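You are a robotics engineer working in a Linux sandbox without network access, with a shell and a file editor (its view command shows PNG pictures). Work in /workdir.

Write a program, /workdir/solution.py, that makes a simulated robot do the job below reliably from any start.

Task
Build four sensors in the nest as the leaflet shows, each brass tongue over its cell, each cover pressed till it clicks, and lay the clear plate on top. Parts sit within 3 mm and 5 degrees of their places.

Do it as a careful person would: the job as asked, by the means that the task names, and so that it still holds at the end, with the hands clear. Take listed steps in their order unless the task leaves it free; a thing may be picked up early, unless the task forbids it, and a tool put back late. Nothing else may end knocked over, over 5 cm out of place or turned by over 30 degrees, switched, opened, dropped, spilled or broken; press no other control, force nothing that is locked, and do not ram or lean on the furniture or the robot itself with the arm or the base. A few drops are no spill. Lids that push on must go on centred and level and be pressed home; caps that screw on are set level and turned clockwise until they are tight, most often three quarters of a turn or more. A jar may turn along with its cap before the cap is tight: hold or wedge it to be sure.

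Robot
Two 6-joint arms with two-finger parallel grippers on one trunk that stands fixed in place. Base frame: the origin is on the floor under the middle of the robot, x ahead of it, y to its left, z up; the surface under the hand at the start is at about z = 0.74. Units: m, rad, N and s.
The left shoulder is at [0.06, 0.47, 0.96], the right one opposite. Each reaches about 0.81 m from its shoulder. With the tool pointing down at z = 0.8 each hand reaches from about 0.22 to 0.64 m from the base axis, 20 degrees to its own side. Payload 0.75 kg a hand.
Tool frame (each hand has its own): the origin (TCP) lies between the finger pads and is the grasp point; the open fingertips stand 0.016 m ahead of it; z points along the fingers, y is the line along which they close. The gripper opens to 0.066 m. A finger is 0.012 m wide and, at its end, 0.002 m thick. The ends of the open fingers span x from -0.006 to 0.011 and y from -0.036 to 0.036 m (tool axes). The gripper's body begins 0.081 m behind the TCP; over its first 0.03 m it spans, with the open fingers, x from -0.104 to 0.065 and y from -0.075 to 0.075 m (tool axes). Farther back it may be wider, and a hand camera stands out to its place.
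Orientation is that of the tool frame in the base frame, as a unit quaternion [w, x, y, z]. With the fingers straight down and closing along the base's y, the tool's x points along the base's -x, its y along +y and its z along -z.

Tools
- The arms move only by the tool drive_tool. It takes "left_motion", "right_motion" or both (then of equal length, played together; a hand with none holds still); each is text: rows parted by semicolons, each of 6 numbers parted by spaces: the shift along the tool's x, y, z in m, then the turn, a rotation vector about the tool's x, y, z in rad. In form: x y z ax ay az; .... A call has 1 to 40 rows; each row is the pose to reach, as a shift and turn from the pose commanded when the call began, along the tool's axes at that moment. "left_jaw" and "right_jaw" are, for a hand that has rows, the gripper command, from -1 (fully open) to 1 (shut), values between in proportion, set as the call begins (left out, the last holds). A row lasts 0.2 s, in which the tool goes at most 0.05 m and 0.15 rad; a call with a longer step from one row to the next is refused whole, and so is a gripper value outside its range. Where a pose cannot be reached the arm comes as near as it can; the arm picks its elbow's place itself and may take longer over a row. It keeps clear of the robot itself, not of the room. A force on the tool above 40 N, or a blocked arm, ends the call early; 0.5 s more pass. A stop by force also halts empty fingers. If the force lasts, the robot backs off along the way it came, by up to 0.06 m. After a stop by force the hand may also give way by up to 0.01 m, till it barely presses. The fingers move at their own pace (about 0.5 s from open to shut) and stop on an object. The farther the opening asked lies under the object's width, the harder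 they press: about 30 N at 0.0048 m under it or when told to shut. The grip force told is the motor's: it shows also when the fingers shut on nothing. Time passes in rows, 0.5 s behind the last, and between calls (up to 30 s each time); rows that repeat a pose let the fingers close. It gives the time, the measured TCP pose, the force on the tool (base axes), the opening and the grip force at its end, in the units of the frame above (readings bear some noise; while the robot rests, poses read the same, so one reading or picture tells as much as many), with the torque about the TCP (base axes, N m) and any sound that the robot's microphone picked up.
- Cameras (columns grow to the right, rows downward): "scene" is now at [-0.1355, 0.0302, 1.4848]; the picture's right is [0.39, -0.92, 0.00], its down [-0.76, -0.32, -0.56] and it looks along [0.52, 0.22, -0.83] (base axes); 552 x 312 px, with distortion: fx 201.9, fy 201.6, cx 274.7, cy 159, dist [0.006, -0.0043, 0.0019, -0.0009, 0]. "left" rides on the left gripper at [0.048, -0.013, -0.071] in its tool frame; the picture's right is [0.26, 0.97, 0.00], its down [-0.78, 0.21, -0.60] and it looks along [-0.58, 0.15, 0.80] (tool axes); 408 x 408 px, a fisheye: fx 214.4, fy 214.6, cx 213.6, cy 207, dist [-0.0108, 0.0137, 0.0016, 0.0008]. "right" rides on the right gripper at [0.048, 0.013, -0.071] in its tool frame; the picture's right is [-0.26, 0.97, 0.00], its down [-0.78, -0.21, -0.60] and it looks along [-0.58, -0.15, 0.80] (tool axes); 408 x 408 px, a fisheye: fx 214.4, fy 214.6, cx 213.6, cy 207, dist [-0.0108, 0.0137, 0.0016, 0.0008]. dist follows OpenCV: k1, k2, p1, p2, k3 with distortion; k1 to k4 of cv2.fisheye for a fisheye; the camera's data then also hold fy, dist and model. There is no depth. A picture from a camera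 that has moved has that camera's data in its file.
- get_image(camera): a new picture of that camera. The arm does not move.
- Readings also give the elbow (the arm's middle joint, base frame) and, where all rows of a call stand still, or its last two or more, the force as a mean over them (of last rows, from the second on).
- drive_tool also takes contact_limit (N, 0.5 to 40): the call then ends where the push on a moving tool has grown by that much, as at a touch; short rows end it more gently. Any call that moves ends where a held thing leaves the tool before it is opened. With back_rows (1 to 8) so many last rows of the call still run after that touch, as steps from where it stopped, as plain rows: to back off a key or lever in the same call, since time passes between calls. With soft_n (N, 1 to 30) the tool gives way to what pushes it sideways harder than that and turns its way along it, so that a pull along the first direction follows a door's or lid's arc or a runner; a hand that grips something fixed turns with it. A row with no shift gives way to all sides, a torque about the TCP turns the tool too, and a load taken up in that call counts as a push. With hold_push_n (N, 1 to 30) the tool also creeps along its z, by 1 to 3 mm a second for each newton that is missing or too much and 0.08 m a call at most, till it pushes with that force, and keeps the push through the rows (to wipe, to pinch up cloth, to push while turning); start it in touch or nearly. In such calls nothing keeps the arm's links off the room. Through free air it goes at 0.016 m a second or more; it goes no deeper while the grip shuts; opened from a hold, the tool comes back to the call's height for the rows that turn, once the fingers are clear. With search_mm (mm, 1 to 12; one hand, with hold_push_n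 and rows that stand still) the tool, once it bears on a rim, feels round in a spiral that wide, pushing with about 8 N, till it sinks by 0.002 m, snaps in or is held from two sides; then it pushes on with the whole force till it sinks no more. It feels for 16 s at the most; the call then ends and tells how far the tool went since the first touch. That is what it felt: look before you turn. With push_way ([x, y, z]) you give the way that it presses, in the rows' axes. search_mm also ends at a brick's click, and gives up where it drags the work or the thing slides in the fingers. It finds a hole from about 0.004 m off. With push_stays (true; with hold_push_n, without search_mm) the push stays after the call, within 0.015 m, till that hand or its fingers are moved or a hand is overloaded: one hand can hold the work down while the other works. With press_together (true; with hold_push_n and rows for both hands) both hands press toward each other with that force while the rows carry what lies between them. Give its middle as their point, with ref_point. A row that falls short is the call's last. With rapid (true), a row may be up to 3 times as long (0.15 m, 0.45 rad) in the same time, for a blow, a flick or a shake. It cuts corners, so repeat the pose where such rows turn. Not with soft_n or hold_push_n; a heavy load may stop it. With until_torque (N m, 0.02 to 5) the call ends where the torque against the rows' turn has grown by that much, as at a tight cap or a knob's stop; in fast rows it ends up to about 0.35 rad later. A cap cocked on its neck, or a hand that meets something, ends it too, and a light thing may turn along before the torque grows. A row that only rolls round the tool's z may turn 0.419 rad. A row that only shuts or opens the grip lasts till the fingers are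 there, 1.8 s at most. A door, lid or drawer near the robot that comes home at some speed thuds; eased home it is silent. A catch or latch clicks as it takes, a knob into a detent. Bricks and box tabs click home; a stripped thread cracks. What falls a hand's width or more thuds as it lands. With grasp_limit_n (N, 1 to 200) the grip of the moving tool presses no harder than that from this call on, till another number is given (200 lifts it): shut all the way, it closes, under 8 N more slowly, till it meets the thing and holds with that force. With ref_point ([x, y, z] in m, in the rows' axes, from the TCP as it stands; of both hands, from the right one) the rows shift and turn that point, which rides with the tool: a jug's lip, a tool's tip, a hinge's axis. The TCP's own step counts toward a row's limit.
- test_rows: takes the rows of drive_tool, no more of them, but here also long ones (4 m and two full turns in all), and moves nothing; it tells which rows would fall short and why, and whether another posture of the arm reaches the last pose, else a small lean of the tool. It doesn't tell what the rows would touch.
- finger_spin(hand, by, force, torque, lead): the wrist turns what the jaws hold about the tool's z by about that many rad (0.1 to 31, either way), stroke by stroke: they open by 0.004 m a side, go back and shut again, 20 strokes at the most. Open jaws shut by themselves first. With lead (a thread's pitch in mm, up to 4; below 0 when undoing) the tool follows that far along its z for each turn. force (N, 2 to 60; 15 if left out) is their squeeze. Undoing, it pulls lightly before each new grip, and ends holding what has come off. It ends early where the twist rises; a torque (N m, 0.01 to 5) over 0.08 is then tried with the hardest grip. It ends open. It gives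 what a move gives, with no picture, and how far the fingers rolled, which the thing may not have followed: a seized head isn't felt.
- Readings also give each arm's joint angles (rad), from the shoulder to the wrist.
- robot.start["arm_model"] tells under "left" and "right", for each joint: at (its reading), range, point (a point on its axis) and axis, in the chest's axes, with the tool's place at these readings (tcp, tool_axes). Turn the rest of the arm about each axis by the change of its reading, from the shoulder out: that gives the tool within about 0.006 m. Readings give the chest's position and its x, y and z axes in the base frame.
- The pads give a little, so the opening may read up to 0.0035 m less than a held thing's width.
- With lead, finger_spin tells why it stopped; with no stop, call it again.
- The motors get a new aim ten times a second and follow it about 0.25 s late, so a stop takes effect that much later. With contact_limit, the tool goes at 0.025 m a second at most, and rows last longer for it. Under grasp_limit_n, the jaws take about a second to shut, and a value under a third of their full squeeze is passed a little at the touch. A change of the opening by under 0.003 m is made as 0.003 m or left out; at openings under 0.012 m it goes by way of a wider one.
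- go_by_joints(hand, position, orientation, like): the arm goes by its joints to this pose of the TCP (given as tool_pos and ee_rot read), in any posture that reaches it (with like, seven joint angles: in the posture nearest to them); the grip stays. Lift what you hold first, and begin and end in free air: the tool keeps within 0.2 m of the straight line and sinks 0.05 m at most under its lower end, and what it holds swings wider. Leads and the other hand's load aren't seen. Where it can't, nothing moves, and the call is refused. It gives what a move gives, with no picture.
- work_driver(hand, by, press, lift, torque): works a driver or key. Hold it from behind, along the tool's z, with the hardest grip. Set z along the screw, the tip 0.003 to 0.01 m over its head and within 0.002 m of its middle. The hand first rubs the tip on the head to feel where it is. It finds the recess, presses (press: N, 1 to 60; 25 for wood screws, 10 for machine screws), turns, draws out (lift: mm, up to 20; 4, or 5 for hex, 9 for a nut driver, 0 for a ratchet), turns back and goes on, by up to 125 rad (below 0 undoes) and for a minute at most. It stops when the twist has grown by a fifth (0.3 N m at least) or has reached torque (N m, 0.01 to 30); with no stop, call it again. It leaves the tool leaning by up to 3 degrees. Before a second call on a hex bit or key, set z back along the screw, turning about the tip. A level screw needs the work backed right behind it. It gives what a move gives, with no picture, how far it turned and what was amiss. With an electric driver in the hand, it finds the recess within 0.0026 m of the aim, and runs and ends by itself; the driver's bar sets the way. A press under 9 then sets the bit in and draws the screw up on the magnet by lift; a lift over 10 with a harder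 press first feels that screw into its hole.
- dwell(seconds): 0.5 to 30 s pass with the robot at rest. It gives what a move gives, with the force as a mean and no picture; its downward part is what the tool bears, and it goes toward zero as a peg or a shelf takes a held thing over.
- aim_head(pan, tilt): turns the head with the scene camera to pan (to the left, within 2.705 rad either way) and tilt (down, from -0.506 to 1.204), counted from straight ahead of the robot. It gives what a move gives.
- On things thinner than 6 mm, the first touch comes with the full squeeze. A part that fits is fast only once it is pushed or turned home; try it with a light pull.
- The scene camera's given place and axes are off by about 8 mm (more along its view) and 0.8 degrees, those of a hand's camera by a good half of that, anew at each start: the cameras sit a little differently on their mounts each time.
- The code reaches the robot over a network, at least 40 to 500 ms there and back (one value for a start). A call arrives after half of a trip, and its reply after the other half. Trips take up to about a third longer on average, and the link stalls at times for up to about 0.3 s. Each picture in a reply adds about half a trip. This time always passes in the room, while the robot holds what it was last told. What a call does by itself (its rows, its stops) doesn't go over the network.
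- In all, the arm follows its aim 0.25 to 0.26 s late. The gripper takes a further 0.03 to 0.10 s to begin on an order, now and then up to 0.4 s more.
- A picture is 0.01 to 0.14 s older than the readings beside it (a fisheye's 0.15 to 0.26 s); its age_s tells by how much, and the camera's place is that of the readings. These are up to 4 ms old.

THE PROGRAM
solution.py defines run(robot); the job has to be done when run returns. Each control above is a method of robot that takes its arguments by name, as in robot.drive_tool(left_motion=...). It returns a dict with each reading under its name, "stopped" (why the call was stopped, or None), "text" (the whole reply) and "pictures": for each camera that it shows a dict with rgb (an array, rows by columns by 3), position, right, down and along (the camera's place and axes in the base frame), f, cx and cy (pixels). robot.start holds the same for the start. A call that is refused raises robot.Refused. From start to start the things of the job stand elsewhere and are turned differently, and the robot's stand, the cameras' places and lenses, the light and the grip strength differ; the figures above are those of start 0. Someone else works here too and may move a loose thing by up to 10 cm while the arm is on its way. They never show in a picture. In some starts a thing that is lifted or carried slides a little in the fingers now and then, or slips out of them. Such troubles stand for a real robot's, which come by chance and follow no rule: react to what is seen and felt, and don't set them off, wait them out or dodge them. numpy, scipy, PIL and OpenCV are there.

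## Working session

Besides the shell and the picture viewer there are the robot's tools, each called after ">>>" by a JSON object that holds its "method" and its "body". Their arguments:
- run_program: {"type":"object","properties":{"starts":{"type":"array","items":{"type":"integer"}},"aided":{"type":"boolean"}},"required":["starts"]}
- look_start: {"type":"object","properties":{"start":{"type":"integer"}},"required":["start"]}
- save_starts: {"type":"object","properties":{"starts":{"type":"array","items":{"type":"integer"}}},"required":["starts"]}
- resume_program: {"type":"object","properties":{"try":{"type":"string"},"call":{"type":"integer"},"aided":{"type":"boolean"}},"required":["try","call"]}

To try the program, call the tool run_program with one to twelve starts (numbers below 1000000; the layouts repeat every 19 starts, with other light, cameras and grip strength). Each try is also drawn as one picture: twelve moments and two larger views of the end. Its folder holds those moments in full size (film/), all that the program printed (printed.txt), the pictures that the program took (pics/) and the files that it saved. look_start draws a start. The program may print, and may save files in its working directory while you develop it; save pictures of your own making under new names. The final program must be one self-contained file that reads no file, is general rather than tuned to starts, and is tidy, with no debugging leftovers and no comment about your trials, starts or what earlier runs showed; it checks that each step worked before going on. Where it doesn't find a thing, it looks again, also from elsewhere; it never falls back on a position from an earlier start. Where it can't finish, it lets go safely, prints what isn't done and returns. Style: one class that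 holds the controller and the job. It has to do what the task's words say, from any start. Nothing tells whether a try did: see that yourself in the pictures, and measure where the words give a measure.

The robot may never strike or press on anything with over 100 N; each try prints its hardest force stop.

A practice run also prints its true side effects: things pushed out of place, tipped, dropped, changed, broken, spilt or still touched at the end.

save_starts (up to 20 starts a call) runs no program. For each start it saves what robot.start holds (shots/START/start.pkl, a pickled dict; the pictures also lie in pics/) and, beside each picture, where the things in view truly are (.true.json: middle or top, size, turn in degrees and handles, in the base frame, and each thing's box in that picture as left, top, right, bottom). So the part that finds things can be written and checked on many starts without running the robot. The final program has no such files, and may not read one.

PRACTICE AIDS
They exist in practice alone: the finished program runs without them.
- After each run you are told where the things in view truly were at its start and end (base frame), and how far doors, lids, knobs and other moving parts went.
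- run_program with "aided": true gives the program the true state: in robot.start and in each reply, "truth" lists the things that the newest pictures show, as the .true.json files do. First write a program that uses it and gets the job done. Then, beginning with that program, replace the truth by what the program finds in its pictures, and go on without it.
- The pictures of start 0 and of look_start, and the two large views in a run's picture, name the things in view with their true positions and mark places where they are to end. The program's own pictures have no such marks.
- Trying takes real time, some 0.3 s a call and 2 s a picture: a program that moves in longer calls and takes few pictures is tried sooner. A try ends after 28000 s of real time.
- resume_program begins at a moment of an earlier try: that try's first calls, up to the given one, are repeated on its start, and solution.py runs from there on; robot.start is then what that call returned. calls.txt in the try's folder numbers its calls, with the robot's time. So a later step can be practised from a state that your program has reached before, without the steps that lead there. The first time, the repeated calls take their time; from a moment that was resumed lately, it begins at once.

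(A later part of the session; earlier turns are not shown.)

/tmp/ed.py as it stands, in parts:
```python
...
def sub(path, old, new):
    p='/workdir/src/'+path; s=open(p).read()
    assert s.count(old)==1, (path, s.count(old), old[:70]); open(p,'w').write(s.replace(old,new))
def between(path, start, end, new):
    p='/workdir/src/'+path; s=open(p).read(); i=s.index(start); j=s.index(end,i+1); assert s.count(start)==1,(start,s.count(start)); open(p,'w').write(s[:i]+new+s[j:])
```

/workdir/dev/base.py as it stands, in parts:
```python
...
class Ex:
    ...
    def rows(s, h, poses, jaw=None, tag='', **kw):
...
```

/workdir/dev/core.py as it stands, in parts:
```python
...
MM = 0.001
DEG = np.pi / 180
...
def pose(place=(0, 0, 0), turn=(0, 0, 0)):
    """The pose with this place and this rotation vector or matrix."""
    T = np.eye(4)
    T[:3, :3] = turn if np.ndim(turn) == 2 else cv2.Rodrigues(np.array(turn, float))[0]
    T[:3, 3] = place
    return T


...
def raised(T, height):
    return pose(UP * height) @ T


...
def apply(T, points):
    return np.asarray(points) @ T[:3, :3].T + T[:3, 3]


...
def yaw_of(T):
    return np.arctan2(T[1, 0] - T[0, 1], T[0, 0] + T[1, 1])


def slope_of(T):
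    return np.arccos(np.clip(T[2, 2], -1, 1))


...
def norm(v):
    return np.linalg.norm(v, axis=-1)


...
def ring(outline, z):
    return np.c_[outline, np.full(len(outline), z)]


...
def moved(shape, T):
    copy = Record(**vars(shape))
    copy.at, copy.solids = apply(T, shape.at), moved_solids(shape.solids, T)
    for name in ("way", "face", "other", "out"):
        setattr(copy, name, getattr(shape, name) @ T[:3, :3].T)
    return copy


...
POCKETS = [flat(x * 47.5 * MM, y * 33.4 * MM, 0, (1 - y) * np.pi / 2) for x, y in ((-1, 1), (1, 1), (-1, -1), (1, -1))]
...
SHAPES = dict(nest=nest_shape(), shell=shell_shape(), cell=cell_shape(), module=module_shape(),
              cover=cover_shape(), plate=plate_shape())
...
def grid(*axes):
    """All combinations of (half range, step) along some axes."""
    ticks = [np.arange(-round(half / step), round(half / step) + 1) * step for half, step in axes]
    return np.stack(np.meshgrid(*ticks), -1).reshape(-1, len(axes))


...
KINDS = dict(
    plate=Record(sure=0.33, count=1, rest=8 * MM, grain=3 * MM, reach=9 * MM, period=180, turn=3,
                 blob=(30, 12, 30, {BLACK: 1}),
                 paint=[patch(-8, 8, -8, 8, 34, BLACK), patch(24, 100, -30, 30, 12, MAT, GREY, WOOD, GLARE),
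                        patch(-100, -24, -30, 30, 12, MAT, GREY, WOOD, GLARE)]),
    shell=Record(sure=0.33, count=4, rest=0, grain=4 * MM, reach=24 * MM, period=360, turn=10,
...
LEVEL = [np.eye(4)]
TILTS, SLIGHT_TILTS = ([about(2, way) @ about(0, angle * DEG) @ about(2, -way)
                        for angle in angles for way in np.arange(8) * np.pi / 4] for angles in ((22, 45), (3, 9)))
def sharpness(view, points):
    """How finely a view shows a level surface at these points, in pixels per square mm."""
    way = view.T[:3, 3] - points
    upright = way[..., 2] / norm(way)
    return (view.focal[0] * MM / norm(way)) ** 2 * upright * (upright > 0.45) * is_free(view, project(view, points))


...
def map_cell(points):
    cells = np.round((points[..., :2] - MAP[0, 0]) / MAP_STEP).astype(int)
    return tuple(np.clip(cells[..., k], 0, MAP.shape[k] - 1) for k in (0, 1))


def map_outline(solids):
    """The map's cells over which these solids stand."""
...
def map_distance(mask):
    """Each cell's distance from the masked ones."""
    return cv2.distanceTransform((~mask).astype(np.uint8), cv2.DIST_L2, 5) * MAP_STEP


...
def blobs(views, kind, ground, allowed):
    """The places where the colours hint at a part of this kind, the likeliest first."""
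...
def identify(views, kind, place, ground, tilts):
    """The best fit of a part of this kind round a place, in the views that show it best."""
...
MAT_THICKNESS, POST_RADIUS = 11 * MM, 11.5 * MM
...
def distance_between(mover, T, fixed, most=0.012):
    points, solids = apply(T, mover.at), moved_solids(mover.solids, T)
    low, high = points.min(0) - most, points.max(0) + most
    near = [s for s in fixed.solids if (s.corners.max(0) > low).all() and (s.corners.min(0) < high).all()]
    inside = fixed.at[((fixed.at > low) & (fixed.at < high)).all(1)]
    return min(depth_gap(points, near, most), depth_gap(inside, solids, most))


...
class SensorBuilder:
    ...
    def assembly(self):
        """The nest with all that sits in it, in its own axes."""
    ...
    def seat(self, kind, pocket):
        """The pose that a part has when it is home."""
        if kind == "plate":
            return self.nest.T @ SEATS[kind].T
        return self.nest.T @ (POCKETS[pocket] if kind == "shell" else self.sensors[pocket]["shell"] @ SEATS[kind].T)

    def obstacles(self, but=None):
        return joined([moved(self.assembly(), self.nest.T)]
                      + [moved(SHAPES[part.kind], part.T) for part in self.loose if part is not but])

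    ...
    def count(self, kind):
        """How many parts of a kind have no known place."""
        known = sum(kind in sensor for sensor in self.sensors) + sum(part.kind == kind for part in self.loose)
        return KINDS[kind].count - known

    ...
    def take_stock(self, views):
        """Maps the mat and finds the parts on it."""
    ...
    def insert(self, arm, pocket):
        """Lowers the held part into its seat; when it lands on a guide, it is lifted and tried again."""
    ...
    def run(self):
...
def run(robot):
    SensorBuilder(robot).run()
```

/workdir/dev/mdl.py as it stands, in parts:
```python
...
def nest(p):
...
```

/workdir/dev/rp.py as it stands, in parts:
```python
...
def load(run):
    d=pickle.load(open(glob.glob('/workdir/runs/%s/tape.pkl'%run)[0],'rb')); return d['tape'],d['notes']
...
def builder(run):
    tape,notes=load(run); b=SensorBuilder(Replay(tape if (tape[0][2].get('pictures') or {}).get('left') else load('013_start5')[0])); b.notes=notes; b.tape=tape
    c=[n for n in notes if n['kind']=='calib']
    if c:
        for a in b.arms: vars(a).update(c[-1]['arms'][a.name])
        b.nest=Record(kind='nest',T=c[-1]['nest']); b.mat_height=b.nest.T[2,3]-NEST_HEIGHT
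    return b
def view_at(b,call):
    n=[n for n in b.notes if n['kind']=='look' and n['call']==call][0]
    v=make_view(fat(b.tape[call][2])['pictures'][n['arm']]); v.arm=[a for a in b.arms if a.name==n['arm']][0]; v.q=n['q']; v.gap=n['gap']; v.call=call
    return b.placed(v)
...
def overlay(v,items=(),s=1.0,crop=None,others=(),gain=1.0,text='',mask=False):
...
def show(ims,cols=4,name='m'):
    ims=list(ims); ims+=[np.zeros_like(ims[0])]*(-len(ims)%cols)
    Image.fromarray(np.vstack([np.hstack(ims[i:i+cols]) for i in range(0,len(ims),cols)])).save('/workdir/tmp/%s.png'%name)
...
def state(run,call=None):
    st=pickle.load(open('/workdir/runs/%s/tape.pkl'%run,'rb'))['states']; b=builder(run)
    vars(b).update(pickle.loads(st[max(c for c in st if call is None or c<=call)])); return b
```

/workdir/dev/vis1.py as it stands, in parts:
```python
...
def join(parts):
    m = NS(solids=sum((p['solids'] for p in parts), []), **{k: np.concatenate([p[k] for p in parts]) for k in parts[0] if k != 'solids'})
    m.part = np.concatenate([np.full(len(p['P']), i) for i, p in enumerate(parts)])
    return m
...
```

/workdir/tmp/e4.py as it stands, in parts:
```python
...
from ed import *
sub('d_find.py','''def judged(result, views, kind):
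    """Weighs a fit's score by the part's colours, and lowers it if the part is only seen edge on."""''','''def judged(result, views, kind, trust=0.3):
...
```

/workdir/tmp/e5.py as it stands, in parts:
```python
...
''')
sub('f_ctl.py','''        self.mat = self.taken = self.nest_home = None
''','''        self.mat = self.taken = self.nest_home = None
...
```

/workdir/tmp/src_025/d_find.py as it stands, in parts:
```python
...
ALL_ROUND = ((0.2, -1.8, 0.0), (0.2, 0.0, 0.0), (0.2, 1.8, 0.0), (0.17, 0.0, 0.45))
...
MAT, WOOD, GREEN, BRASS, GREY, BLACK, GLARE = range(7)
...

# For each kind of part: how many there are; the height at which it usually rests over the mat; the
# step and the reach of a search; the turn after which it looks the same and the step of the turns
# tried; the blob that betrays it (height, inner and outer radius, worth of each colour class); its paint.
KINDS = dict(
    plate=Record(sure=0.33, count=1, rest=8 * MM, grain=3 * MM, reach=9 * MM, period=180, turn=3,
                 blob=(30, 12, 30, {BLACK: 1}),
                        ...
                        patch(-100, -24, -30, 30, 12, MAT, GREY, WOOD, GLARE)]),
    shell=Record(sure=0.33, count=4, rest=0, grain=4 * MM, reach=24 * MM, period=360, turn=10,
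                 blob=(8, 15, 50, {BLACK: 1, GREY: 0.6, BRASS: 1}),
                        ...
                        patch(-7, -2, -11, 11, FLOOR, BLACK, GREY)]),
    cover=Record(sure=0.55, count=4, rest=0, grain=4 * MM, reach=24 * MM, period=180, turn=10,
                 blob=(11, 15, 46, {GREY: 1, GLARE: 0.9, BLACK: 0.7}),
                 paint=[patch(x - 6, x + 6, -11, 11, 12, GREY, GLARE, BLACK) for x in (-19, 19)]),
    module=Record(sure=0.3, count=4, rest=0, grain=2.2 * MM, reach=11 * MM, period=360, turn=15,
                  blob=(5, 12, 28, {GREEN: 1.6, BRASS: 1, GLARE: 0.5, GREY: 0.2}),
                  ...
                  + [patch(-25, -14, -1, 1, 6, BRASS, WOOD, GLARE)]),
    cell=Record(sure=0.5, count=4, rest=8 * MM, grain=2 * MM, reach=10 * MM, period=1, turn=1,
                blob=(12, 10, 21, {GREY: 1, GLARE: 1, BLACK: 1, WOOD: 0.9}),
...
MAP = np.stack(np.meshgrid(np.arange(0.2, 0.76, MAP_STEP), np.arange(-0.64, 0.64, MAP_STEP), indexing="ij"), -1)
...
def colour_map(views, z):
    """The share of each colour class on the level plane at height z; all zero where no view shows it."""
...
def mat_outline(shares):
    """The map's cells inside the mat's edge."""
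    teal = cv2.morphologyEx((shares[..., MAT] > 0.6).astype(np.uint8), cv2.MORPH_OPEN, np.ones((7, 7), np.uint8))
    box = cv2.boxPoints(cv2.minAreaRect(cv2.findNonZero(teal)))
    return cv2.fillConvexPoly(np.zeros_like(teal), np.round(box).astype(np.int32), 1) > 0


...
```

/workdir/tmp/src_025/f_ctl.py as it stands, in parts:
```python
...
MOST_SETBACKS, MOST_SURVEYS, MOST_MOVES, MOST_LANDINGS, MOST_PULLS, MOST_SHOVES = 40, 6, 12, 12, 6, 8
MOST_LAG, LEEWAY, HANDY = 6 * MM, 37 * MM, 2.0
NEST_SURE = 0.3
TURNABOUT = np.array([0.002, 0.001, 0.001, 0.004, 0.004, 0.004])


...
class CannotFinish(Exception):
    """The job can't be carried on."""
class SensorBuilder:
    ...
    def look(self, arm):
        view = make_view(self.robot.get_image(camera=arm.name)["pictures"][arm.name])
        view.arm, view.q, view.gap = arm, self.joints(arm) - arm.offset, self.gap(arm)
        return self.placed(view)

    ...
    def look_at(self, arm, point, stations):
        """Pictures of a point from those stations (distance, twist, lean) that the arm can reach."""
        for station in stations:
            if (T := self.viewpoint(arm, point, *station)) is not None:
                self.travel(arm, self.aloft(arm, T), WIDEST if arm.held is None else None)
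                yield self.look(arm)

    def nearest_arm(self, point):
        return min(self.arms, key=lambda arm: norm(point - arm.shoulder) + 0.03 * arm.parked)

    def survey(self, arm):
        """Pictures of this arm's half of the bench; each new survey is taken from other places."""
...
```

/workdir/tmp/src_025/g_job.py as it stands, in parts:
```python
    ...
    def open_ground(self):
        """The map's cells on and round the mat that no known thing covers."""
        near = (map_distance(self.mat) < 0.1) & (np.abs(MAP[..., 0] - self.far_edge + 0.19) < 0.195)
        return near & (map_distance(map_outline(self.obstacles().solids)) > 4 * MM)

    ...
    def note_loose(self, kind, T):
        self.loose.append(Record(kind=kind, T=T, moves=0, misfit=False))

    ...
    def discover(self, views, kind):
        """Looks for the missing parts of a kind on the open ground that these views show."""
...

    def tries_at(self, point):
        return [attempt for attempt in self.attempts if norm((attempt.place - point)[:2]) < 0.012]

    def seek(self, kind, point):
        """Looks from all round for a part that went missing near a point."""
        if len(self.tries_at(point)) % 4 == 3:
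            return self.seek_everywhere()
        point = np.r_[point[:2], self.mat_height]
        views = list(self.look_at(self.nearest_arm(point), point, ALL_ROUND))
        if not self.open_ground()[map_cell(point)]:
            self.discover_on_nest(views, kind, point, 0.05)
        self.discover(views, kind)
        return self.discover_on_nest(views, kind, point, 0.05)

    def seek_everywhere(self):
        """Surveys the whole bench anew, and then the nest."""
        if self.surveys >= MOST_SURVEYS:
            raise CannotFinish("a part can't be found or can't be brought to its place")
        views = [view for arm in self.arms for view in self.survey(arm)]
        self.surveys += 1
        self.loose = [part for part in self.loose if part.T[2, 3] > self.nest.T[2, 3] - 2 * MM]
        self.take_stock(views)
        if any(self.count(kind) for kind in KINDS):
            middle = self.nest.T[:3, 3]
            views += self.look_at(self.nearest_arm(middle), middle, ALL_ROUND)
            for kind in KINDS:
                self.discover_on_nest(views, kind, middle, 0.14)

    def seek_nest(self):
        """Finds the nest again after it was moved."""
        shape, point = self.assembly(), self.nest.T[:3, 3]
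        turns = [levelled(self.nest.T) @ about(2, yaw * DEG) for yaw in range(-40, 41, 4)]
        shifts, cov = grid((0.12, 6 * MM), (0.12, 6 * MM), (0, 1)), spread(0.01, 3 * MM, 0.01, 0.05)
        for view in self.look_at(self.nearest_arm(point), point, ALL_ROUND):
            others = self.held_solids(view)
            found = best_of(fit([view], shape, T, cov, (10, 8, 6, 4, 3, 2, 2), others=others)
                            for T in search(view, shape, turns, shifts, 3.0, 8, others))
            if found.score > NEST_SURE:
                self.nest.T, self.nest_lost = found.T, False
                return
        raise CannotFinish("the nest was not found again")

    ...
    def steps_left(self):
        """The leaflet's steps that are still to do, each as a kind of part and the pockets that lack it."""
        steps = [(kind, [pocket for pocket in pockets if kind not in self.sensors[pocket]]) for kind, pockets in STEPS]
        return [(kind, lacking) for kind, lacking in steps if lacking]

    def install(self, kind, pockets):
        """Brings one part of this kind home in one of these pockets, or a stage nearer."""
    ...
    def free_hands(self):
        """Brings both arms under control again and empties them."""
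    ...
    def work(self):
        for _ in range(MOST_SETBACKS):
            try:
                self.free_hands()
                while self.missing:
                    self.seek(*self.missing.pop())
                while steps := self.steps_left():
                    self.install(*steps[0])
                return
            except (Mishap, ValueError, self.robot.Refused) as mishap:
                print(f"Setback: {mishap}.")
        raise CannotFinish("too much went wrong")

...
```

```bash
cd /workdir; wc -l tmp/sd?.txt; tail -n 2 tmp/sd0.txt; cat > dev/seekeval.py <<'E'
import sys; sys.path.insert(0,'/workdir/dev')
from rp import *
MID={'shell':(0,.0205,.012),'module':(-.0075,0,.004),'cell':(0,0,.0025),'cover':(0,0,.006),'plate':(0,0,.017)}
def data():
    D=[e for f in sorted(glob.glob('/workdir/tmp/seek_*.pkl')) for e in pickle.load(open(f,'rb'))]
    b=builder('025_start42')
    for e in D:
        vars(b).update(pickle.loads(e.state)); yield b,e
def label(b,e):
    known=[apply(T,MID[e.kind]) for T in [p.T for p in b.loose if p.kind==e.kind]+[b.seat(e.kind,k) for k,x in enumerate(b.sensors) if e.kind in x]]
    tr={tuple(np.round(t['centre'],2)):t for t in e.truth}.values()
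    return [t for t in tr if all(norm((p-t['centre'])[:2])>.016 for p in known)]
def good(e,T,tr):
    for t in tr:
        dy=(yaw_of(T)/DEG-t['yaw']+90)%180-90
        if norm((apply(T,MID[e.kind])-t['centre'])[:2])<.017 and (e.kind=='cell' or abs(dy)<14): return abs(slope_of(T)/DEG-min(t['tilt'],180-t['tilt']))
    return None
def sunk(b,kind,T,obs):
    return next((h for h in range(0,16) if distance_between(SHAPES[kind],raised(T,h*MM),obs)>-1*MM),16)
if __name__=='__main__':
  for b,e in data():
    tr=label(b,e); obs=b.obstacles(); rows=[]
    for nm,s,T in sorted(e.C,key=lambda c:-c[1]):
        if s<.7*KINDS[e.kind].sure: break
        if any(norm(T[:3,3]-r[2][:3,3])<.004 and abs(slope_of(T)-slope_of(r[2]))<.1 for r in rows): continue
        g=good(e,T,tr); rows.append((nm,s,T,g,sunk(b,e.kind,T,obs)))
        if len(rows)>=4: break
    if e.kind!='cell' and (len(rows)==1 and rows[0][3] is not None and rows[0][3]<8 and rows[0][4]<3): continue
    if e.kind==sys.argv[1] or sys.argv[1]=='big' and e.kind!='cell': print(e.run[2]+e.run[9:],e.call,e.kind,[t['tilt'] for t in tr],' | '.join('%s %.2f %s s%d'%(nm,s,'XX' if g is None else 'ok%d'%g,k) for nm,s,T,g,k in rows))
E
python3 dev/seekeval.py big
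```

```text
  36 tmp/sd0.txt
  28 tmp/sd1.txt
  64 total
025_start50 901 cover 38 9+7 s
025_start50 923 cover 41 9+12 s
218 462 cover [] GT 0.75 XX s0
28 775 cover [] GT 0.80 XX s0
447 326 cover [0] GT 0.75 ok0 s0 | GT 0.54 XX s16
541 68 shell [0] GL 0.55 ok0 s0 | GL 0.23 XX s0
541 136 shell [0] NT 0.50 ok0 s0 | NL 0.25 XX s3 | GT 0.24 XX s0
541 186 shell [39] NT 0.52 XX s13 | GT 0.50 ok0 s9 | NL 0.23 XX s6 | NT 0.23 XX s9
541 236 shell [16, 14] NT 0.52 ok0 s0 | NL 0.49 XX s14 | GT 0.45 ok0 s16 | NL 0.41 ok6 s7
541 264 shell [17, 5] NT 0.53 ok0 s0 | NT 0.52 XX s14 | GL 0.50 XX s0 | GT 0.45 ok0 s16
541 300 shell [16, 0] NT 0.54 ok0 s0 | NT 0.53 XX s14 | GL 0.47 XX s0 | GT 0.46 ok0 s16
544 88 shell [21] GT 0.56 ok0 s0 | GL 0.28 ok18 s7
544 113 shell [9] NT 0.59 ok0 s0 | GT 0.58 XX s16 | NT 0.24 XX s0
544 221 shell [30] NT 0.52 ok0 s1 | NL 0.26 XX s14
546 100 shell [22] GT 0.53 ok0 s0 | GL 0.31 ok18 s4 | GT 0.24 XX s0
546 198 shell [0] NL 0.57 ok0 s0 | GT 0.24 XX s0
546 252 shell [23] GT 0.50 ok0 s0 | GL 0.27 ok20 s6
546 856 cover [90] GT 0.56 XX s0
546 960 cover [90] GT 0.58 XX s0
546 1001 cover [90] 
546 1040 cover [90] 
546 1080 cover [90] GT 0.57 XX s0
550 195 shell [17] NT 0.53 ok0 s0 | NT 0.51 XX s14 | NL 0.30 ok12 s8
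550 247 shell [12] NL 0.58 XX s14 | NT 0.53 ok0 s1 | NL 0.43 XX s14 | NT 0.27 XX s3
550 293 shell [12] GT 0.24 XX s0
550 399 shell [] NL 0.50 XX s14 | NL 0.49 XX s0
550 424 shell [8] NT 0.56 ok0 s0 | NL 0.53 XX s14 | NT 0.53 XX s13 | NT 0.53 XX s14
550 449 shell [5] NT 0.57 ok0 s0 | NT 0.55 XX s14 | NT 0.25 XX s0 | NL 0.24 XX s9
550 575 cover [] NT 0.47 XX s16 | NT 0.44 XX s16 | NT 0.40 XX s16 | GT 0.39 XX s0
550 901 cover [] GL 0.74 XX s0 | GT 0.73 XX s0 | NT 0.49 XX s9 | NT 0.49 XX s16
550 923 cover [] GL 0.72 XX s0 | GT 0.71 XX s0 | NT 0.50 XX s16 | NT 0.49 XX s9
215 244 cover [] GT 0.74 XX s12 | NT 0.48 XX s16 | NT 0.40 XX s16 | NT 0.39 XX s16
23 459 module [37] GT 0.45 ok1 s0 | GL 0.26 ok36 s0
323 795 cover [] GT 0.72 XX s0
326 526 module [0] GT 0.34 ok1 s0 | NL 0.26 XX s0 | NL 0.24 XX s0 | NT 0.24 XX s2
542 93 shell [4] NT 0.53 ok0 s1 | NL 0.28 XX s1 | GT 0.24 XX s0 | GT 0.23 XX s0
542 124 shell [0] NT 0.50 ok0 s0 | NL 0.25 XX s3 | GT 0.24 XX s0
542 222 shell [0] NT 0.53 XX s15 | NT 0.52 ok0 s1 | NT 0.26 XX s6 | NT 0.25 XX s12
542 678 module [0] NT 0.50 ok2 s1 | NL 0.33 XX s0 | NL 0.21 XX s4
545 94 shell [26] NT 0.50 ok0 s0 | NL 0.23 ok23 s4
545 147 shell [0] NT 0.45 ok0 s6 | NT 0.34 XX s11 | NL 0.24 XX s15
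545 819 cover [] GT 0.78 XX s0
548 118 shell [0] NT 0.53 ok0 s0 | NT 0.26 XX s6
548 147 shell [15] GT 0.51 ok0 s0 | GL 0.38 ok9 s1
548 270 shell [17] NT 0.53 ok0 s1 | NT 0.45 XX s12 | NL 0.34 ok11 s4 | GL 0.24 XX s0
548 295 shell [23] NT 0.49 ok0 s0 | NT 0.45 XX s12 | GT 0.28 XX s0 | NT 0.27 XX s8
551 86 shell [0] GT 0.59 ok0 s0 | GL 0.24 XX s2
551 134 shell [6] NT 0.52 ok0 s3 | NT 0.24 XX s0
551 195 shell [2] NT 0.50 ok0 s2 | NT 0.47 XX s16 | NT 0.25 XX s12
551 247 shell [19] GT 0.48 ok0 s2 | NL 0.24 ok16 s11
551 272 shell [6] NT 0.53 ok0 s2 | NL 0.48 XX s15 | NL 0.24 XX s13 | NL 0.24 XX s0
551 297 shell [0] NT 0.48 ok1 s2 | NL 0.23 XX s12
```

```bash
cd /workdir; python3 dev/seekeval.py cell | cut -c1-140; python3 - <<'E'
import sys; sys.path.insert(0,'/workdir/dev')
from seekeval import *
for b,e in data():
    if (e.run,e.call) in (('022_start15',244),('025_start41',186),('025_start45',147)):
        for nm,s,T in sorted(e.C,key=lambda c:-c[1])[:2]:
            print(e.run,nm,s,T[:3,3],slope_of(T)/DEG,'assembly only',sunk(b,e.kind,T,moved(b.assembly(),b.nest.T)),[(p.kind,p.T[:3,3]) for p in b.loose if norm(p.T[:3,3]-T[:3,3])<.07], b.nest.T[:3,3])
E
```

```text
325 434 cell [0] GT 0.80 ok1 s0 | GT 0.43 XX s0 | GT 0.43 XX s8 | GT 0.40 XX s0
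438 389 cell [180] GL 0.81 ok0 s0 | GT 0.45 XX s0 | GT 0.42 XX s0 | GT 0.41 XX s0
438 428 cell [90] GT 0.42 XX s0 | GT 0.41 XX s0 | GT 0.40 ok49 s0 | GT 0.40 XX s0
438 471 cell [90] GT 0.49 ok85 s0 | GT 0.47 XX s0 | GT 0.46 ok45 s0 | GL 0.45 ok89 s0
438 484 cell [90] GT 0.41 XX s0 | GT 0.40 XX s0 | GT 0.40 ok54 s0 | GT 0.40 XX s0
438 603 cell [90] GT 0.51 ok81 s0 | GT 0.47 XX s7 | GL 0.43 ok89 s0 | GT 0.43 XX s0
438 619 cell [90] GT 0.40 ok55 s0 | GT 0.39 XX s0 | GT 0.39 XX s0 | GT 0.37 XX s0
440 382 cell [26] GT 0.61 ok0 s0 | GL 0.52 ok25 s0 | GT 0.42 XX s0 | GT 0.38 XX s0
440 421 cell [25] GT 0.61 ok1 s0 | GL 0.58 ok24 s0 | GT 0.37 XX s0 | GT 0.36 XX s0
440 433 cell [25] GT 0.62 ok1 s0 | GL 0.58 ok24 s0 | GT 0.37 XX s0 | GT 0.37 XX s0
447 392 cell [148] GT 0.72 ok0 s0 | GL 0.48 ok31 s0 | GT 0.38 XX s0 | NT 0.37 XX s16
447 443 cell [0] GL 0.87 ok0 s0 | GT 0.36 XX s0
447 510 cell [90] GT 0.40 ok56 s0 | GT 0.36 XX s0 | GT 0.36 XX s0 | GT 0.35 XX s0
452 327 cell [26] GT 0.70 ok0 s0 | GL 0.54 ok25 s0
452 338 cell [26] GT 0.70 ok1 s0 | GL 0.57 ok25 s0 | GT 0.40 XX s0
452 403 cell [0] GT 0.80 ok1 s0 | GT 0.43 XX s11 | GT 0.38 XX s0 | GL 0.38 XX s0
452 459 cell [18] GT 0.79 ok0 s0 | GL 0.77 ok17 s0 | GT 0.41 XX s0 | GT 0.39 XX s0
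541 329 cell [13] NT 0.53 ok0 s0 | NL 0.50 ok12 s0 | GT 0.39 XX s0 | GT 0.38 XX s0
439 327 cell [180] GT 0.79 ok3 s0 | GT 0.41 XX s0 | GT 0.38 XX s0
439 377 cell [0] GT 0.39 XX s0 | GT 0.39 XX s0 | GT 0.37 XX s0 | GT 0.36 XX s0
439 458 cell [0] GL 0.83 ok0 s0 | GT 0.39 XX s0 | GT 0.38 XX s0 | GT 0.36 XX s0
443 339 cell [180] GL 0.83 ok0 s0 | GL 0.36 XX s0
443 389 cell [0] GL 0.82 ok0 s0 | GT 0.40 XX s0 | GT 0.40 XX s0 | GT 0.37 XX s0
443 442 cell [180] GT 0.84 ok2 s0 | GT 0.39 XX s0 | GT 0.38 XX s0 | GL 0.35 XX s0
449 352 cell [40] GT 0.57 ok2 s3 | GL 0.42 ok39 s0 | GT 0.38 XX s0 | GT 0.37 XX s0
449 439 cell [180] GT 0.86 ok2 s0 | GT 0.37 XX s0 | GT 0.37 XX s0 | GT 0.35 XX s0
455 352 cell [180] GT 0.77 ok4 s0 | GT 0.39 XX s0 | GT 0.38 XX s0 | GT 0.35 XX s0
455 436 cell [0] GT 0.77 ok0 s0 | GT 0.39 XX s0 | GT 0.37 XX s0 | GT 0.37 XX s0
455 482 cell [0] GT 0.83 ok1 s0 | GT 0.42 XX s16 | GT 0.38 XX s0 | GT 0.36 XX s0
542 498 cell [0] GT 0.85 ok2 s0 | GL 0.37 XX s0 | GT 0.37 XX s0 | GT 0.36 XX s0
545 260 cell [14] NT 0.58 ok5 s1 | NL 0.56 ok13 s4 | GT 0.44 XX s0 | GT 0.40 XX s0
545 275 cell [14] NT 0.58 ok3 s0 | NL 0.57 ok13 s2 | GT 0.38 XX s0 | NT 0.36 ok25 s0
545 405 cell [0] GT 0.86 ok6 s0 | GL 0.86 ok0 s0 | GT 0.39 XX s0 | GT 0.37 XX s0
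545 461 cell [0] NL 0.79 ok0 s0 | GT 0.44 XX s0 | GT 0.42 XX s0 | GT 0.35 XX s0
025_start41 NT 0.5230544645668868 [0.43   0.0841 0.7672] 8.719588438031208 assembly only 13 [] [0.458  0.0374 0.7636]
025_start41 NL 0.5180563059824308 [0.4297 0.0842 0.7673] 7.345402810498934 assembly only 12 [] [0.458  0.0374 0.7636]
022_start15 GT 0.7362112454570134 [ 0.5073 -0.2473  0.7457] 0.8485048923949594 assembly only 0 [('cover', array([ 0.5026, -0.2444,  0.7458]))] [ 0.4577 -0.0368  0.7628]
022_start15 GL 0.7358703973218893 [ 0.5071 -0.2472  0.7458] 0.7296941627940101 assembly only 0 [('cover', array([ 0.5026, -0.2444,  0.7458]))] [ 0.4577 -0.0368  0.7628]
025_start45 NT 0.45447342184074646 [0.4852 0.0716 0.7623] 0.6995670051510104 assembly only 2 [('shell', array([0.4866, 0.1328, 0.7595]))] [0.4472 0.029  0.7644]
025_start45 NL 0.45183056582244896 [0.4852 0.0717 0.7624] 0.5492570221218643 assembly only 2 [('shell', array([0.4866, 0.1328, 0.7595]))] [0.4472 0.029  0.7644]
```

```bash
cd /workdir; cat dev/ed.py; cat dev/tfind.py; cat > dev/survey_stats.py <<'E'
"""first-survey finds against the truth"""
import sys,os; sys.path.insert(0,'/workdir/dev')
os.environ['OMP_NUM_THREADS']='1'
from seekeval import *
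import core
cv2.setNumThreads(1)
runs=sorted(os.path.basename(r) for r in glob.glob('/workdir/runs/02[2-5]_*'))[int(sys.argv[1])::2]; out=[]
for run in runs:
    b=builder(run); c=[n['call'] for n in b.notes if n['kind']=='calib'][-1]
    V=[view_at(b,n['call']) for n in b.notes if n['kind']=='look' and n['call']<=c]
    rec=[]; idf=core.identify
    def spy(*a):
        f=idf(*a); rec.append((a[1],a[4] is core.LEVEL,f.score,getattr(f,'T',None))); return f
    core.identify=spy; b.take_stock(V); core.identify=idf
    TR=[t for k in range(c+1) for t in b.tape[k][2].get('truth') or []]
    for p in b.loose:
        e=Record(kind=p.kind); tr=[t for t in TR[::-1] if p.kind in t['name']]; s=[r for r in rec if r[3] is p.T][0]
        out.append((run,p.kind,s[2],slope_of(p.T)/DEG,good(e,p.T,tr),p.T[:3,3]))
    out+=[(run,k,0,0,'missing',0) for k in KINDS if b.count(k)]
pickle.dump(out,open('/workdir/tmp/survey_%s.pkl'%sys.argv[1],'wb'))
E
python3 dev/survey_stats.py 0 & python3 dev/survey_stats.py 1; wait; python3 - <<'E'
import pickle,numpy as np
O=sum((pickle.load(open('/workdir/tmp/survey_%d.pkl'%k,'rb')) for k in (0,1)),[])
for kind in ('plate','shell','cover','module','cell'):
    L=[o for o in O if o[1]==kind]
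    print(kind,len(L),'level',np.round(np.percentile([o[2] for o in L if o[3]<8],[0,2,10,50]),2),'tilted',sorted(round(float(o[2]),2) for o in L if o[3]>=8))
    for o in L:
        if o[4]=='missing' or (o[4] is None and kind!='cover') or (o[4] is not None and o[4]>9): print('   ',o)
E
```

```text
import sys
def sub(path, old, new):
    p='/workdir/src/'+path; s=open(p).read()
    assert s.count(old)==1, (path, s.count(old), old[:70]); open(p,'w').write(s.replace(old,new))
def between(path, start, end, new):
    p='/workdir/src/'+path; s=open(p).read(); i=s.index(start); j=s.index(end,i+1); assert s.count(start)==1,(start,s.count(start)); open(p,'w').write(s[:i]+new+s[j:])
"""python3 dev/tfind.py RUN... : offline stock taking vs truth"""
import sys; sys.path.insert(0,'/workdir/dev')
from rp import *
import core
def fresh(run):
    b=builder(run); c=[n for n in b.notes if n['kind']=='calib'][-1]['call']
    return b,[view_at(b,n['call']) for n in b.notes if n['kind']=='look' and n['call']<=c],c
def all_truth(b,c):
    L=[]
    for k in range(c+1):
        if b.tape[k][2].get('truth'):
            for t in truth_at(b,k):
                if all(t.kind!=o.kind or norm(t.T[:3,3]-o.T[:3,3])>.01 for o in L): L.append(t)
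    return L
if __name__=='__main__':
  idf=core.identify
  for run in sys.argv[1:]:
    b,V,c=fresh(run); F={}
    def spy(views,kind,*a): r=idf(views,kind,*a); F.setdefault(kind,[]).append(r); return r
    core.identify=spy; t0=time.time(); b.take_stock(V); tr=all_truth(b,c); out=[]
    for kind in KINDS:
        row=[]; P=[p for p in b.loose if p.kind==kind]
        for p in P:
            f=[f for f in F[kind] if f.score and f.T is p.T][0]; t=min((t for t in tr if t.kind==kind),key=lambda t:norm(t.T[:2,3]-p.T[:2,3])); ok=norm(t.T[:2,3]-p.T[:2,3])<.03
            bad=ok and abs(t.tilt-slope_of(p.T)/DEG)>8
            row.append('%.2f%s%s'%(f.score,'' if ok else '?',('/%d'%(slope_of(p.T)/DEG)+('!%d'%t.tilt if bad else '')) if slope_of(p.T)>.1 or bad else ''))
        other=max((f.score for f in F[kind] if f.score and all(norm(f.T[:2,3]-p.T[:2,3])>.035 for p in P)),default=0)
        out.append('%s %s (%.2f)%s'%(kind[:3],' '.join(row),other,' MISSING'*bool(b.count(kind))))
    print(run[4:],'%.0fs'%(time.time()-t0),' | '.join(out))
Still running in the background as job /tmp/bash_jobs.1000/a9092c07f043 (pid 8195).
```

```bash
cd /workdir; python3 - <<'E'
import sys; sys.path.insert(0,'dev')
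from ed import *
between('g_job.py','    def discover(self, views, kind):','    def take_stock(self, views):','''    def fits_on_ground(self, views, kind):
        """Fits of a part of this kind wherever the colours of the open ground hint at one."""
        traits, fits = KINDS[kind], []
        from_edge = map_distance(self.mat) + map_distance(~self.mat)
        for place in blobs(views, kind, self.mat_height, self.open_ground()):
            fits.append(identify(views, kind, place, self.mat_height, LEVEL))
            may_lean = self.attempts or fits[-1].score < traits.sure or from_edge[map_cell(place)] < traits.blob[2] * MM
            if may_lean and len(fits) < 20:
                fits.append(identify(views, kind, place, self.mat_height, TILTS))
                fits[-1].score -= 0.03
        return fits

    def fits_on_nest(self, views, kind, point, radius):
        """Fits of a part of this kind that may have fallen on or against the nest near a point."""
        traits, ground = KINDS[kind], self.nest.T[2, 3] + 8 * MM - KINDS[kind].rest
        near = map_distance(map_outline(moved(self.assembly(), self.nest.T).solids)) < 0.02
        places = ring(point[:2] + grid(*[(radius, 1.8 * traits.reach)] * 2), ground + traits.blob[0] * MM)
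        places = sorted(places[near[map_cell(places)]], key=lambda place: norm(place - point))
        return [identify(views, kind, place, ground, tilts) for tilts, most in ((LEVEL, None), (TILTS, 12)) for place in places[:most]]

    def is_new(self, kind, T):
        """Whether a part at this pose is none of the known ones and has room beside the nest and all in it."""
        seated = [self.seat(kind, pocket) for pocket, sensor in enumerate(self.sensors) if kind in sensor]
        seated += [self.seat("shell", pocket) for pocket in range(len(POCKETS)) if kind == "cover"]
        assembly = moved(self.assembly(), self.nest.T)
        return (all(norm(T[:3, 3] - seat[:3, 3]) > 5 * MM for seat in seated)
                and all(norm(T[:3, 3] - part.T[:3, 3]) > 0.018 for part in self.loose if part.kind == kind)
                and any(distance_between(SHAPES[kind], pose(nudge) @ T, assembly) > -1 * MM for nudge in NUDGES))

    def adopt(self, kind, fits, share=1.0):
        """Takes the best new fits for the missing parts of a kind; a level one needs only this share of a sure score."""
        for found in sorted(fits, key=lambda result: -result.score):
            if self.count(kind) and found.score > share * KINDS[kind].sure and self.is_new(kind, found.T):
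                if slope_of(found.T) < 0.15 or found.score > 0.9 * KINDS[kind].sure:
                    self.note_loose(kind, found.T)

''')
E
cat /tmp/bash_jobs.1000/a9092c07f043/stdout | tail -30
```

```text
    p='/workdir/src/'+path; s=open(p).read(); i=s.index(start); j=s.index(end,i+1); assert s.count(start)==1,(start,s.count(start)); open(p,'w').write(s[:i]+new+s[j:])
"""python3 dev/tfind.py RUN... : offline stock taking vs truth"""
import sys; sys.path.insert(0,'/workdir/dev')
from rp import *
import core
def fresh(run):
    b=builder(run); c=[n for n in b.notes if n['kind']=='calib'][-1]['call']
    return b,[view_at(b,n['call']) for n in b.notes if n['kind']=='look' and n['call']<=c],c
def all_truth(b,c):
    L=[]
    for k in range(c+1):
        if b.tape[k][2].get('truth'):
            for t in truth_at(b,k):
                if all(t.kind!=o.kind or norm(t.T[:3,3]-o.T[:3,3])>.01 for o in L): L.append(t)
    return L
if __name__=='__main__':
  idf=core.identify
  for run in sys.argv[1:]:
    b,V,c=fresh(run); F={}
    def spy(views,kind,*a): r=idf(views,kind,*a); F.setdefault(kind,[]).append(r); return r
    core.identify=spy; t0=time.time(); b.take_stock(V); tr=all_truth(b,c); out=[]
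    for kind in KINDS:
        row=[]; P=[p for p in b.loose if p.kind==kind]
        for p in P:
            f=[f for f in F[kind] if f.score and f.T is p.T][0]; t=min((t for t in tr if t.kind==kind),key=lambda t:norm(t.T[:2,3]-p.T[:2,3])); ok=norm(t.T[:2,3]-p.T[:2,3])<.03
            bad=ok and abs(t.tilt-slope_of(p.T)/DEG)>8
            row.append('%.2f%s%s'%(f.score,'' if ok else '?',('/%d'%(slope_of(p.T)/DEG)+('!%d'%t.tilt if bad else '')) if slope_of(p.T)>.1 or bad else ''))
        other=max((f.score for f in F[kind] if f.score and all(norm(f.T[:2,3]-p.T[:2,3])>.035 for p in P)),default=0)
        out.append('%s %s (%.2f)%s'%(kind[:3],' '.join(row),other,' MISSING'*bool(b.count(kind))))
    print(run[4:],'%.0fs'%(time.time()-t0),' | '.join(out))
```

```bash
cd /workdir; ps aux | grep survey_stats | head -3; sleep 200; tail -n 22 /tmp/bash_jobs.1000/a9092c07f043/stdout | grep -E "^(plate|shell|cover|module|cell|    \()"; cat /tmp/bash_jobs.1000/a9092c07f043/stderr
```

```text
agent     8471  0.0  0.0   4320  2656 ?        S    22:02   0:00 grep survey_stats
plate 34 level [0.44 0.44 0.46 0.51] tilted []
shell 136 level [0.4  0.42 0.45 0.51] tilted [0.4, 0.41, 0.41, 0.42, 0.46, 0.46, 0.46, 0.46, 0.48, 0.48, 0.49, 0.5, 0.51, 0.55]
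cover 136 level [0.57 0.59 0.63 0.69] tilted [0.56, 0.58, 0.59, 0.62, 0.62, 0.62]
module 136 level [0.   0.13 0.34 0.43] tilted [0.28, 0.3, 0.31, 0.33, 0.34, 0.35, 0.36, 0.36, 0.4, 0.42, 0.48]
    ('022_start16', 'module', 0, 0, 'missing', 0)
    ('024_start39', 'module', 0, 0, 'missing', 0)
    ('025_start48', 'module', 0, 0, 'missing', 0)
cell 136 level [0.59 0.62 0.66 0.7 ] tilted []
```

```bash
cd /workdir; cat > dev/tmiss.py <<'E'
import sys,os; sys.path.insert(0,'/workdir/dev')
from seekeval import *
import core
ims=[]
for run in sys.argv[1:]:
    b=state(run,60); c=[n['call'] for n in b.notes if n['kind']=='calib'][-1]
    V=[view_at(b,n['call']) for n in b.notes if n['kind']=='look' and n['call']<=c]
    TR={tuple(np.round(t['centre'],2)):t for k in range(c+1) for t in b.tape[k][2].get('truth') or [] if 'module' in t['name']}.values()
    for t in TR:
        if all(norm((apply(p.T,MID['module'])-t['centre'])[:2])>.02 for p in b.loose if p.kind=='module'):
            p=np.array(t['centre']); P=blobs(V,'module',b.mat_height,b.open_ground())
            print(run,p,t['tilt'],t['yaw'],'blobs',[int(norm((q-p)[:2])*1e3) for q in P],'open',b.open_ground()[map_cell(p)])
            for pl in ([min(P,key=lambda q:norm(q-p))] if P else [])+[np.r_[p[:2],b.mat_height+.005]]:
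                for tl in (LEVEL,TILTS): f=identify(V,'module',pl,b.mat_height,tl); print('    %.2f'%f.score,f.T[:3,3],int(slope_of(f.T)/DEG),int(yaw_of(f.T)/DEG))
            W=sorted(V,key=lambda v:-sharpness(v,p[None,None])[0,0])[:5]
            ims+=[overlay(v,[],4,(p,35),text='%s %.2f'%(run[4:],sharpness(v,p[None,None])[0,0])) for v in W]; break
show(ims,5)
E
python3 dev/tmiss.py 022_start16 024_start39 025_start48
```

```text
022_start16 [ 0.454 -0.465  0.75 ] 48 6.0 blobs [8, 385, 484, 429] open True
    0.16 [ 0.4598 -0.4652  0.7437] 0 0
    0.22 [ 0.4581 -0.4587  0.7422] 46 4
    0.16 [ 0.4598 -0.4654  0.7433] 0 0
    0.20 [ 0.4602 -0.4603  0.7387] 47 3
024_start39 [ 0.303 -0.207  0.758] 57 -179.0 blobs [9, 689, 323, 262, 220, 745] open True
    0.07 [ 0.3159 -0.205   0.74  ] 0 86
    0.17 [ 0.3173 -0.2007  0.7485] 57 14
    0.07 [ 0.309  -0.2036  0.7372] 0 0
    0.22 [ 0.3164 -0.2015  0.7479] 57 -179
025_start48 [0.39  0.016 0.755] 0 -134.0 blobs [8, 186, 116, 156] open True
    0.24 [0.3849 0.0069 0.7465] 0 -133
    0.24 [0.3855 0.0067 0.7475] 4 -134
    0.31 [0.3844 0.007  0.7464] 0 -134
    0.32 [0.3844 0.0069 0.7463] 3 -133
```

View /workdir/tmp/m.png

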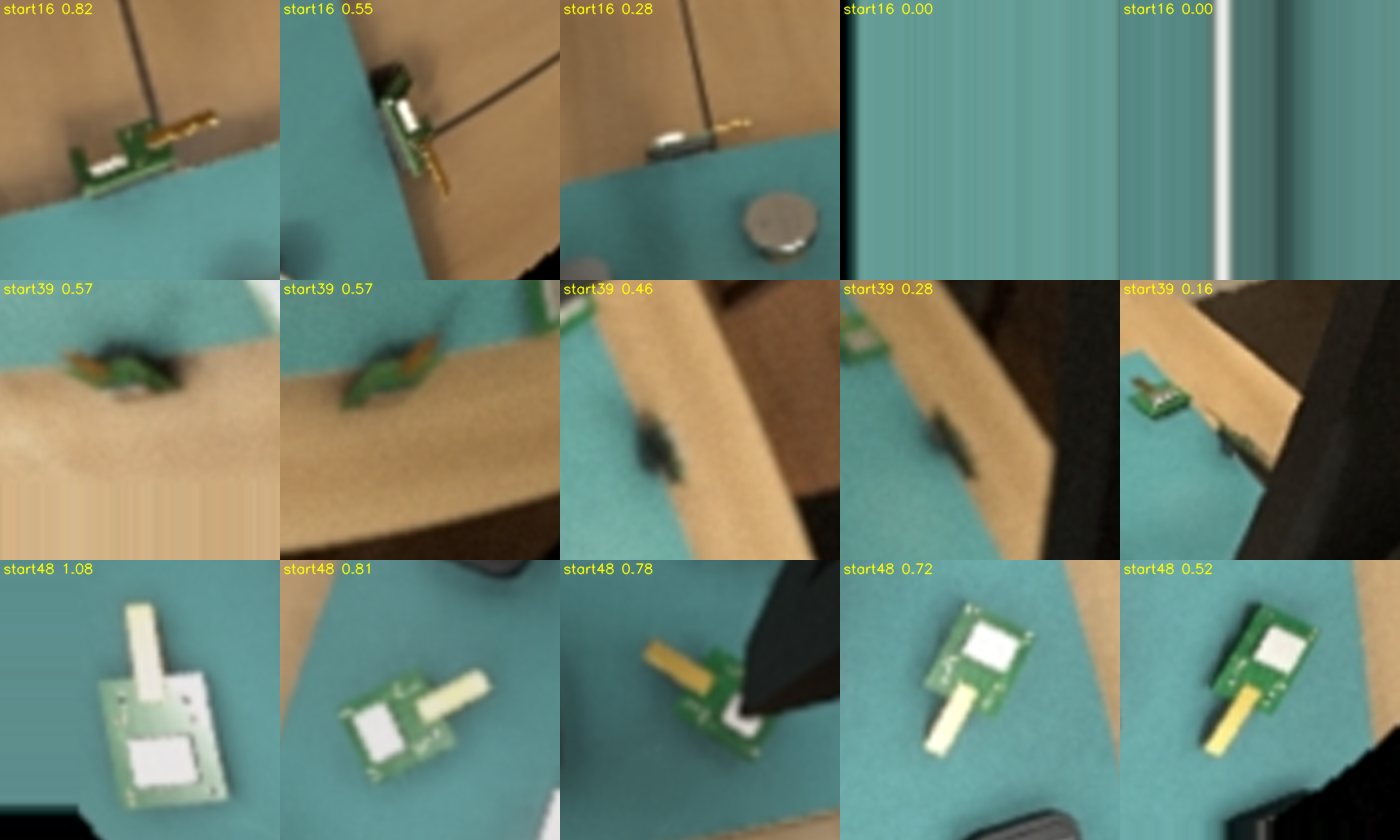

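```bash
cd /workdir; grep -E "RESURVEY|FOUND module|MISHAP" runs/022_start16/log.txt runs/024_start39/log.txt | cut -c1-120 | head -24; python3 - <<'E'
import sys; sys.path.insert(0,'dev')
from ed import *
between('g_job.py','    def adopt(self, kind, fits, share=1.0):','    def tries_at(self, point):','''    def adopt(self, kind, fits):
        """Takes the best new fits for the missing parts of a kind; gives the best of those that leave doubt."""
        for found in sorted(fits, key=lambda result: -result.score):
            if self.count(kind) and found.score > 0.5 * KINDS[kind].least and self.is_new(kind, found.T):
                if found.score < KINDS[kind].least:
                    return found
                self.note_loose(kind, found.T)
        return None

    def take_stock(self, views):
        """Maps the mat, finds the parts on it and notes the places that need a closer look."""
        shares = colour_map(views, self.mat_height)
        if self.mat is None:
            self.mat = mat_outline(shares)
            self.far_edge = MAP[self.mat][:, 0].max() + 0.015
        self.taken = cv2.morphologyEx((shares[..., MAT] < 0.5).astype(np.uint8), cv2.MORPH_OPEN, np.ones((2, 2), np.uint8)) > 0
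        for kind in KINDS:
            if self.count(kind) and (doubtful := self.adopt(kind, self.fits_on_ground(views, kind))):
                self.missing.append((kind, doubtful.T[:3, 3]))
        for part in self.loose:
            if part.kind == "cell" and part.T[2, 3] > self.mat_height + 4 * MM and not self.attempts:
                self.posts |= norm(MAP - part.T[:2, 3]) < POST_RADIUS

''')
between('g_job.py','    def seek(self, kind, point):','    def seek_nest(self):','''    def seek(self, kind, point):
        """Looks from all round for a part that may lie near a point."""
        if self.count(kind):
            point = np.r_[point[:2], self.mat_height]
            views = list(self.look_at(self.nearest_arm(point), point, ALL_ROUND))
            self.adopt(kind, self.fits_on_ground(views, kind) + self.fits_on_nest(views, kind, point, 0.05))

    def seek_missing(self):
        while self.missing:
            kind, point = self.missing.pop()
            if len(self.tries_at(point)) % 4 == 3 and self.surveys < MOST_SURVEYS - 2:
                self.seek_everywhere()
            self.seek(kind, point)

    def seek_everywhere(self):
        """Surveys the whole bench anew, and then the nest."""
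        if self.surveys >= MOST_SURVEYS:
            raise CannotFinish("a part can't be found or can't be brought to its place")
        views = [view for arm in self.arms for view in self.survey(arm)]
        self.surveys += 1
        self.loose = [part for part in self.loose if part.misfit]
        self.take_stock(views)
        if lacking := [kind for kind in KINDS if self.count(kind)]:
            middle = self.nest.T[:3, 3]
            views += self.look_at(self.nearest_arm(middle), middle, ALL_ROUND)
            for kind in lacking:
                self.adopt(kind, self.fits_on_nest(views, kind, middle, 0.14))

''')
sub('g_job.py','''                self.free_hands()
                while self.missing:
                    self.seek(*self.missing.pop())
                while steps := self.steps_left():
                    self.install(*steps[0])
''','''                while steps := self.steps_left():
                    self.free_hands()
                    self.seek_missing()
                    self.install(*steps[0])
''')
sub('d_find.py','plate=Record(sure=0.33,','plate=Record(sure=0.33, least=0.3,')
sub('d_find.py','shell=Record(sure=0.33,','shell=Record(sure=0.33, least=0.32,')
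sub('d_find.py','cover=Record(sure=0.55,','cover=Record(sure=0.55, least=0.5,')
sub('d_find.py','module=Record(sure=0.3,','module=Record(sure=0.3, least=0.25,')
sub('d_find.py','cell=Record(sure=0.5,','cell=Record(sure=0.5, least=0.48,')
sub('d_find.py','''# For each kind of part: how many there are; the height at which it usually rests over the mat; the
# step and the reach of a search; the turn after which it looks the same and the step of the turns
# tried; the blob that betrays it (height, inner and outer radius, worth of each colour class); its paint.''',
'''# For each kind of part: the score of a sure fit and the least that counts as a find; how many there
# are; the height at which it usually rests over the mat; the step and the reach of a search; the turn
# after which it looks the same and the step of the turns tried; the blob that betrays it (height,
# inner and outer radius, worth of each colour class); its paint.''')
sub('f_ctl.py','NEST_SURE = 0.3\n','NEST_SURE = 0.3\nNUDGES = np.array([[0, 0, 7], [4, 0, 4], [-4, 0, 4], [0, 4, 4], [0, -4, 4]]) * MM\n')
E
grep -n "discover\|self.seek(" src/*.py
```

```text
runs/022_start16/log.txt:  53 FOUND module [ 363.1 -421.3  749.4] yaw 50 slope 0
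runs/022_start16/log.txt:  53 FOUND module [ 298.7 -381.9  748.9] yaw 10 slope 0
runs/022_start16/log.txt:  53 FOUND module [ 321.5 -252.8  749.8] yaw 152 slope 0
runs/022_start16/log.txt: 459 RESURVEY
runs/022_start16/log.txt: 489 FOUND module [ 460.1 -460.2  744.4] yaw 0 slope 34
runs/022_start16/log.txt: 500 MISHAP the fingers were held up gaps [65.8 36.5]
runs/022_start16/log.txt: 504 MISHAP the module needs another grip gaps [65.8 36.5]
runs/022_start16/log.txt: 515 MISHAP the fingers were held up gaps [65.8 32.8]
runs/022_start16/log.txt: 527 MISHAP the fingers were held up gaps [65.8 33.0]
runs/022_start16/log.txt: 538 MISHAP the fingers were held up gaps [65.8 33.4]
runs/022_start16/log.txt: 550 MISHAP the fingers were held up gaps [65.8 33.4]
runs/022_start16/log.txt: 554 MISHAP the module needs another grip gaps [65.8 33.4]
runs/024_start39/log.txt:  53 FOUND module [ 443.5 -364.1  737.5] yaw 94 slope 0
runs/024_start39/log.txt:  53 FOUND module [319.3  83.8 748.0] yaw -51 slope 0
runs/024_start39/log.txt:  53 FOUND module [ 331.8 -262.6  750.0] yaw 98 slope 0
runs/024_start39/log.txt:  96 MISHAP dropped gaps [ 0.0 65.9]
runs/024_start39/log.txt: 325 MISHAP dropped gaps [65.9  0.0]
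runs/024_start39/log.txt: 375 MISHAP dropped gaps [65.9  0.0]
runs/024_start39/log.txt: 411 RESURVEY
runs/024_start39/log.txt: 441 FOUND module [ 443.4 -364.8  737.2] yaw 94 slope 0
runs/024_start39/log.txt: 441 FOUND module [319.2  83.2 747.2] yaw -51 slope 0
runs/024_start39/log.txt: 441 FOUND module [ 315.2 -202.8  744.5] yaw -179 slope 53
runs/024_start39/log.txt: 456 MISHAP dropped gaps [65.9  0.0]
src/g_job.py:115:            self.seek(kind, point)
src/g_job.py:406:        self.seek(kind, plan.after[:3, 3])
```

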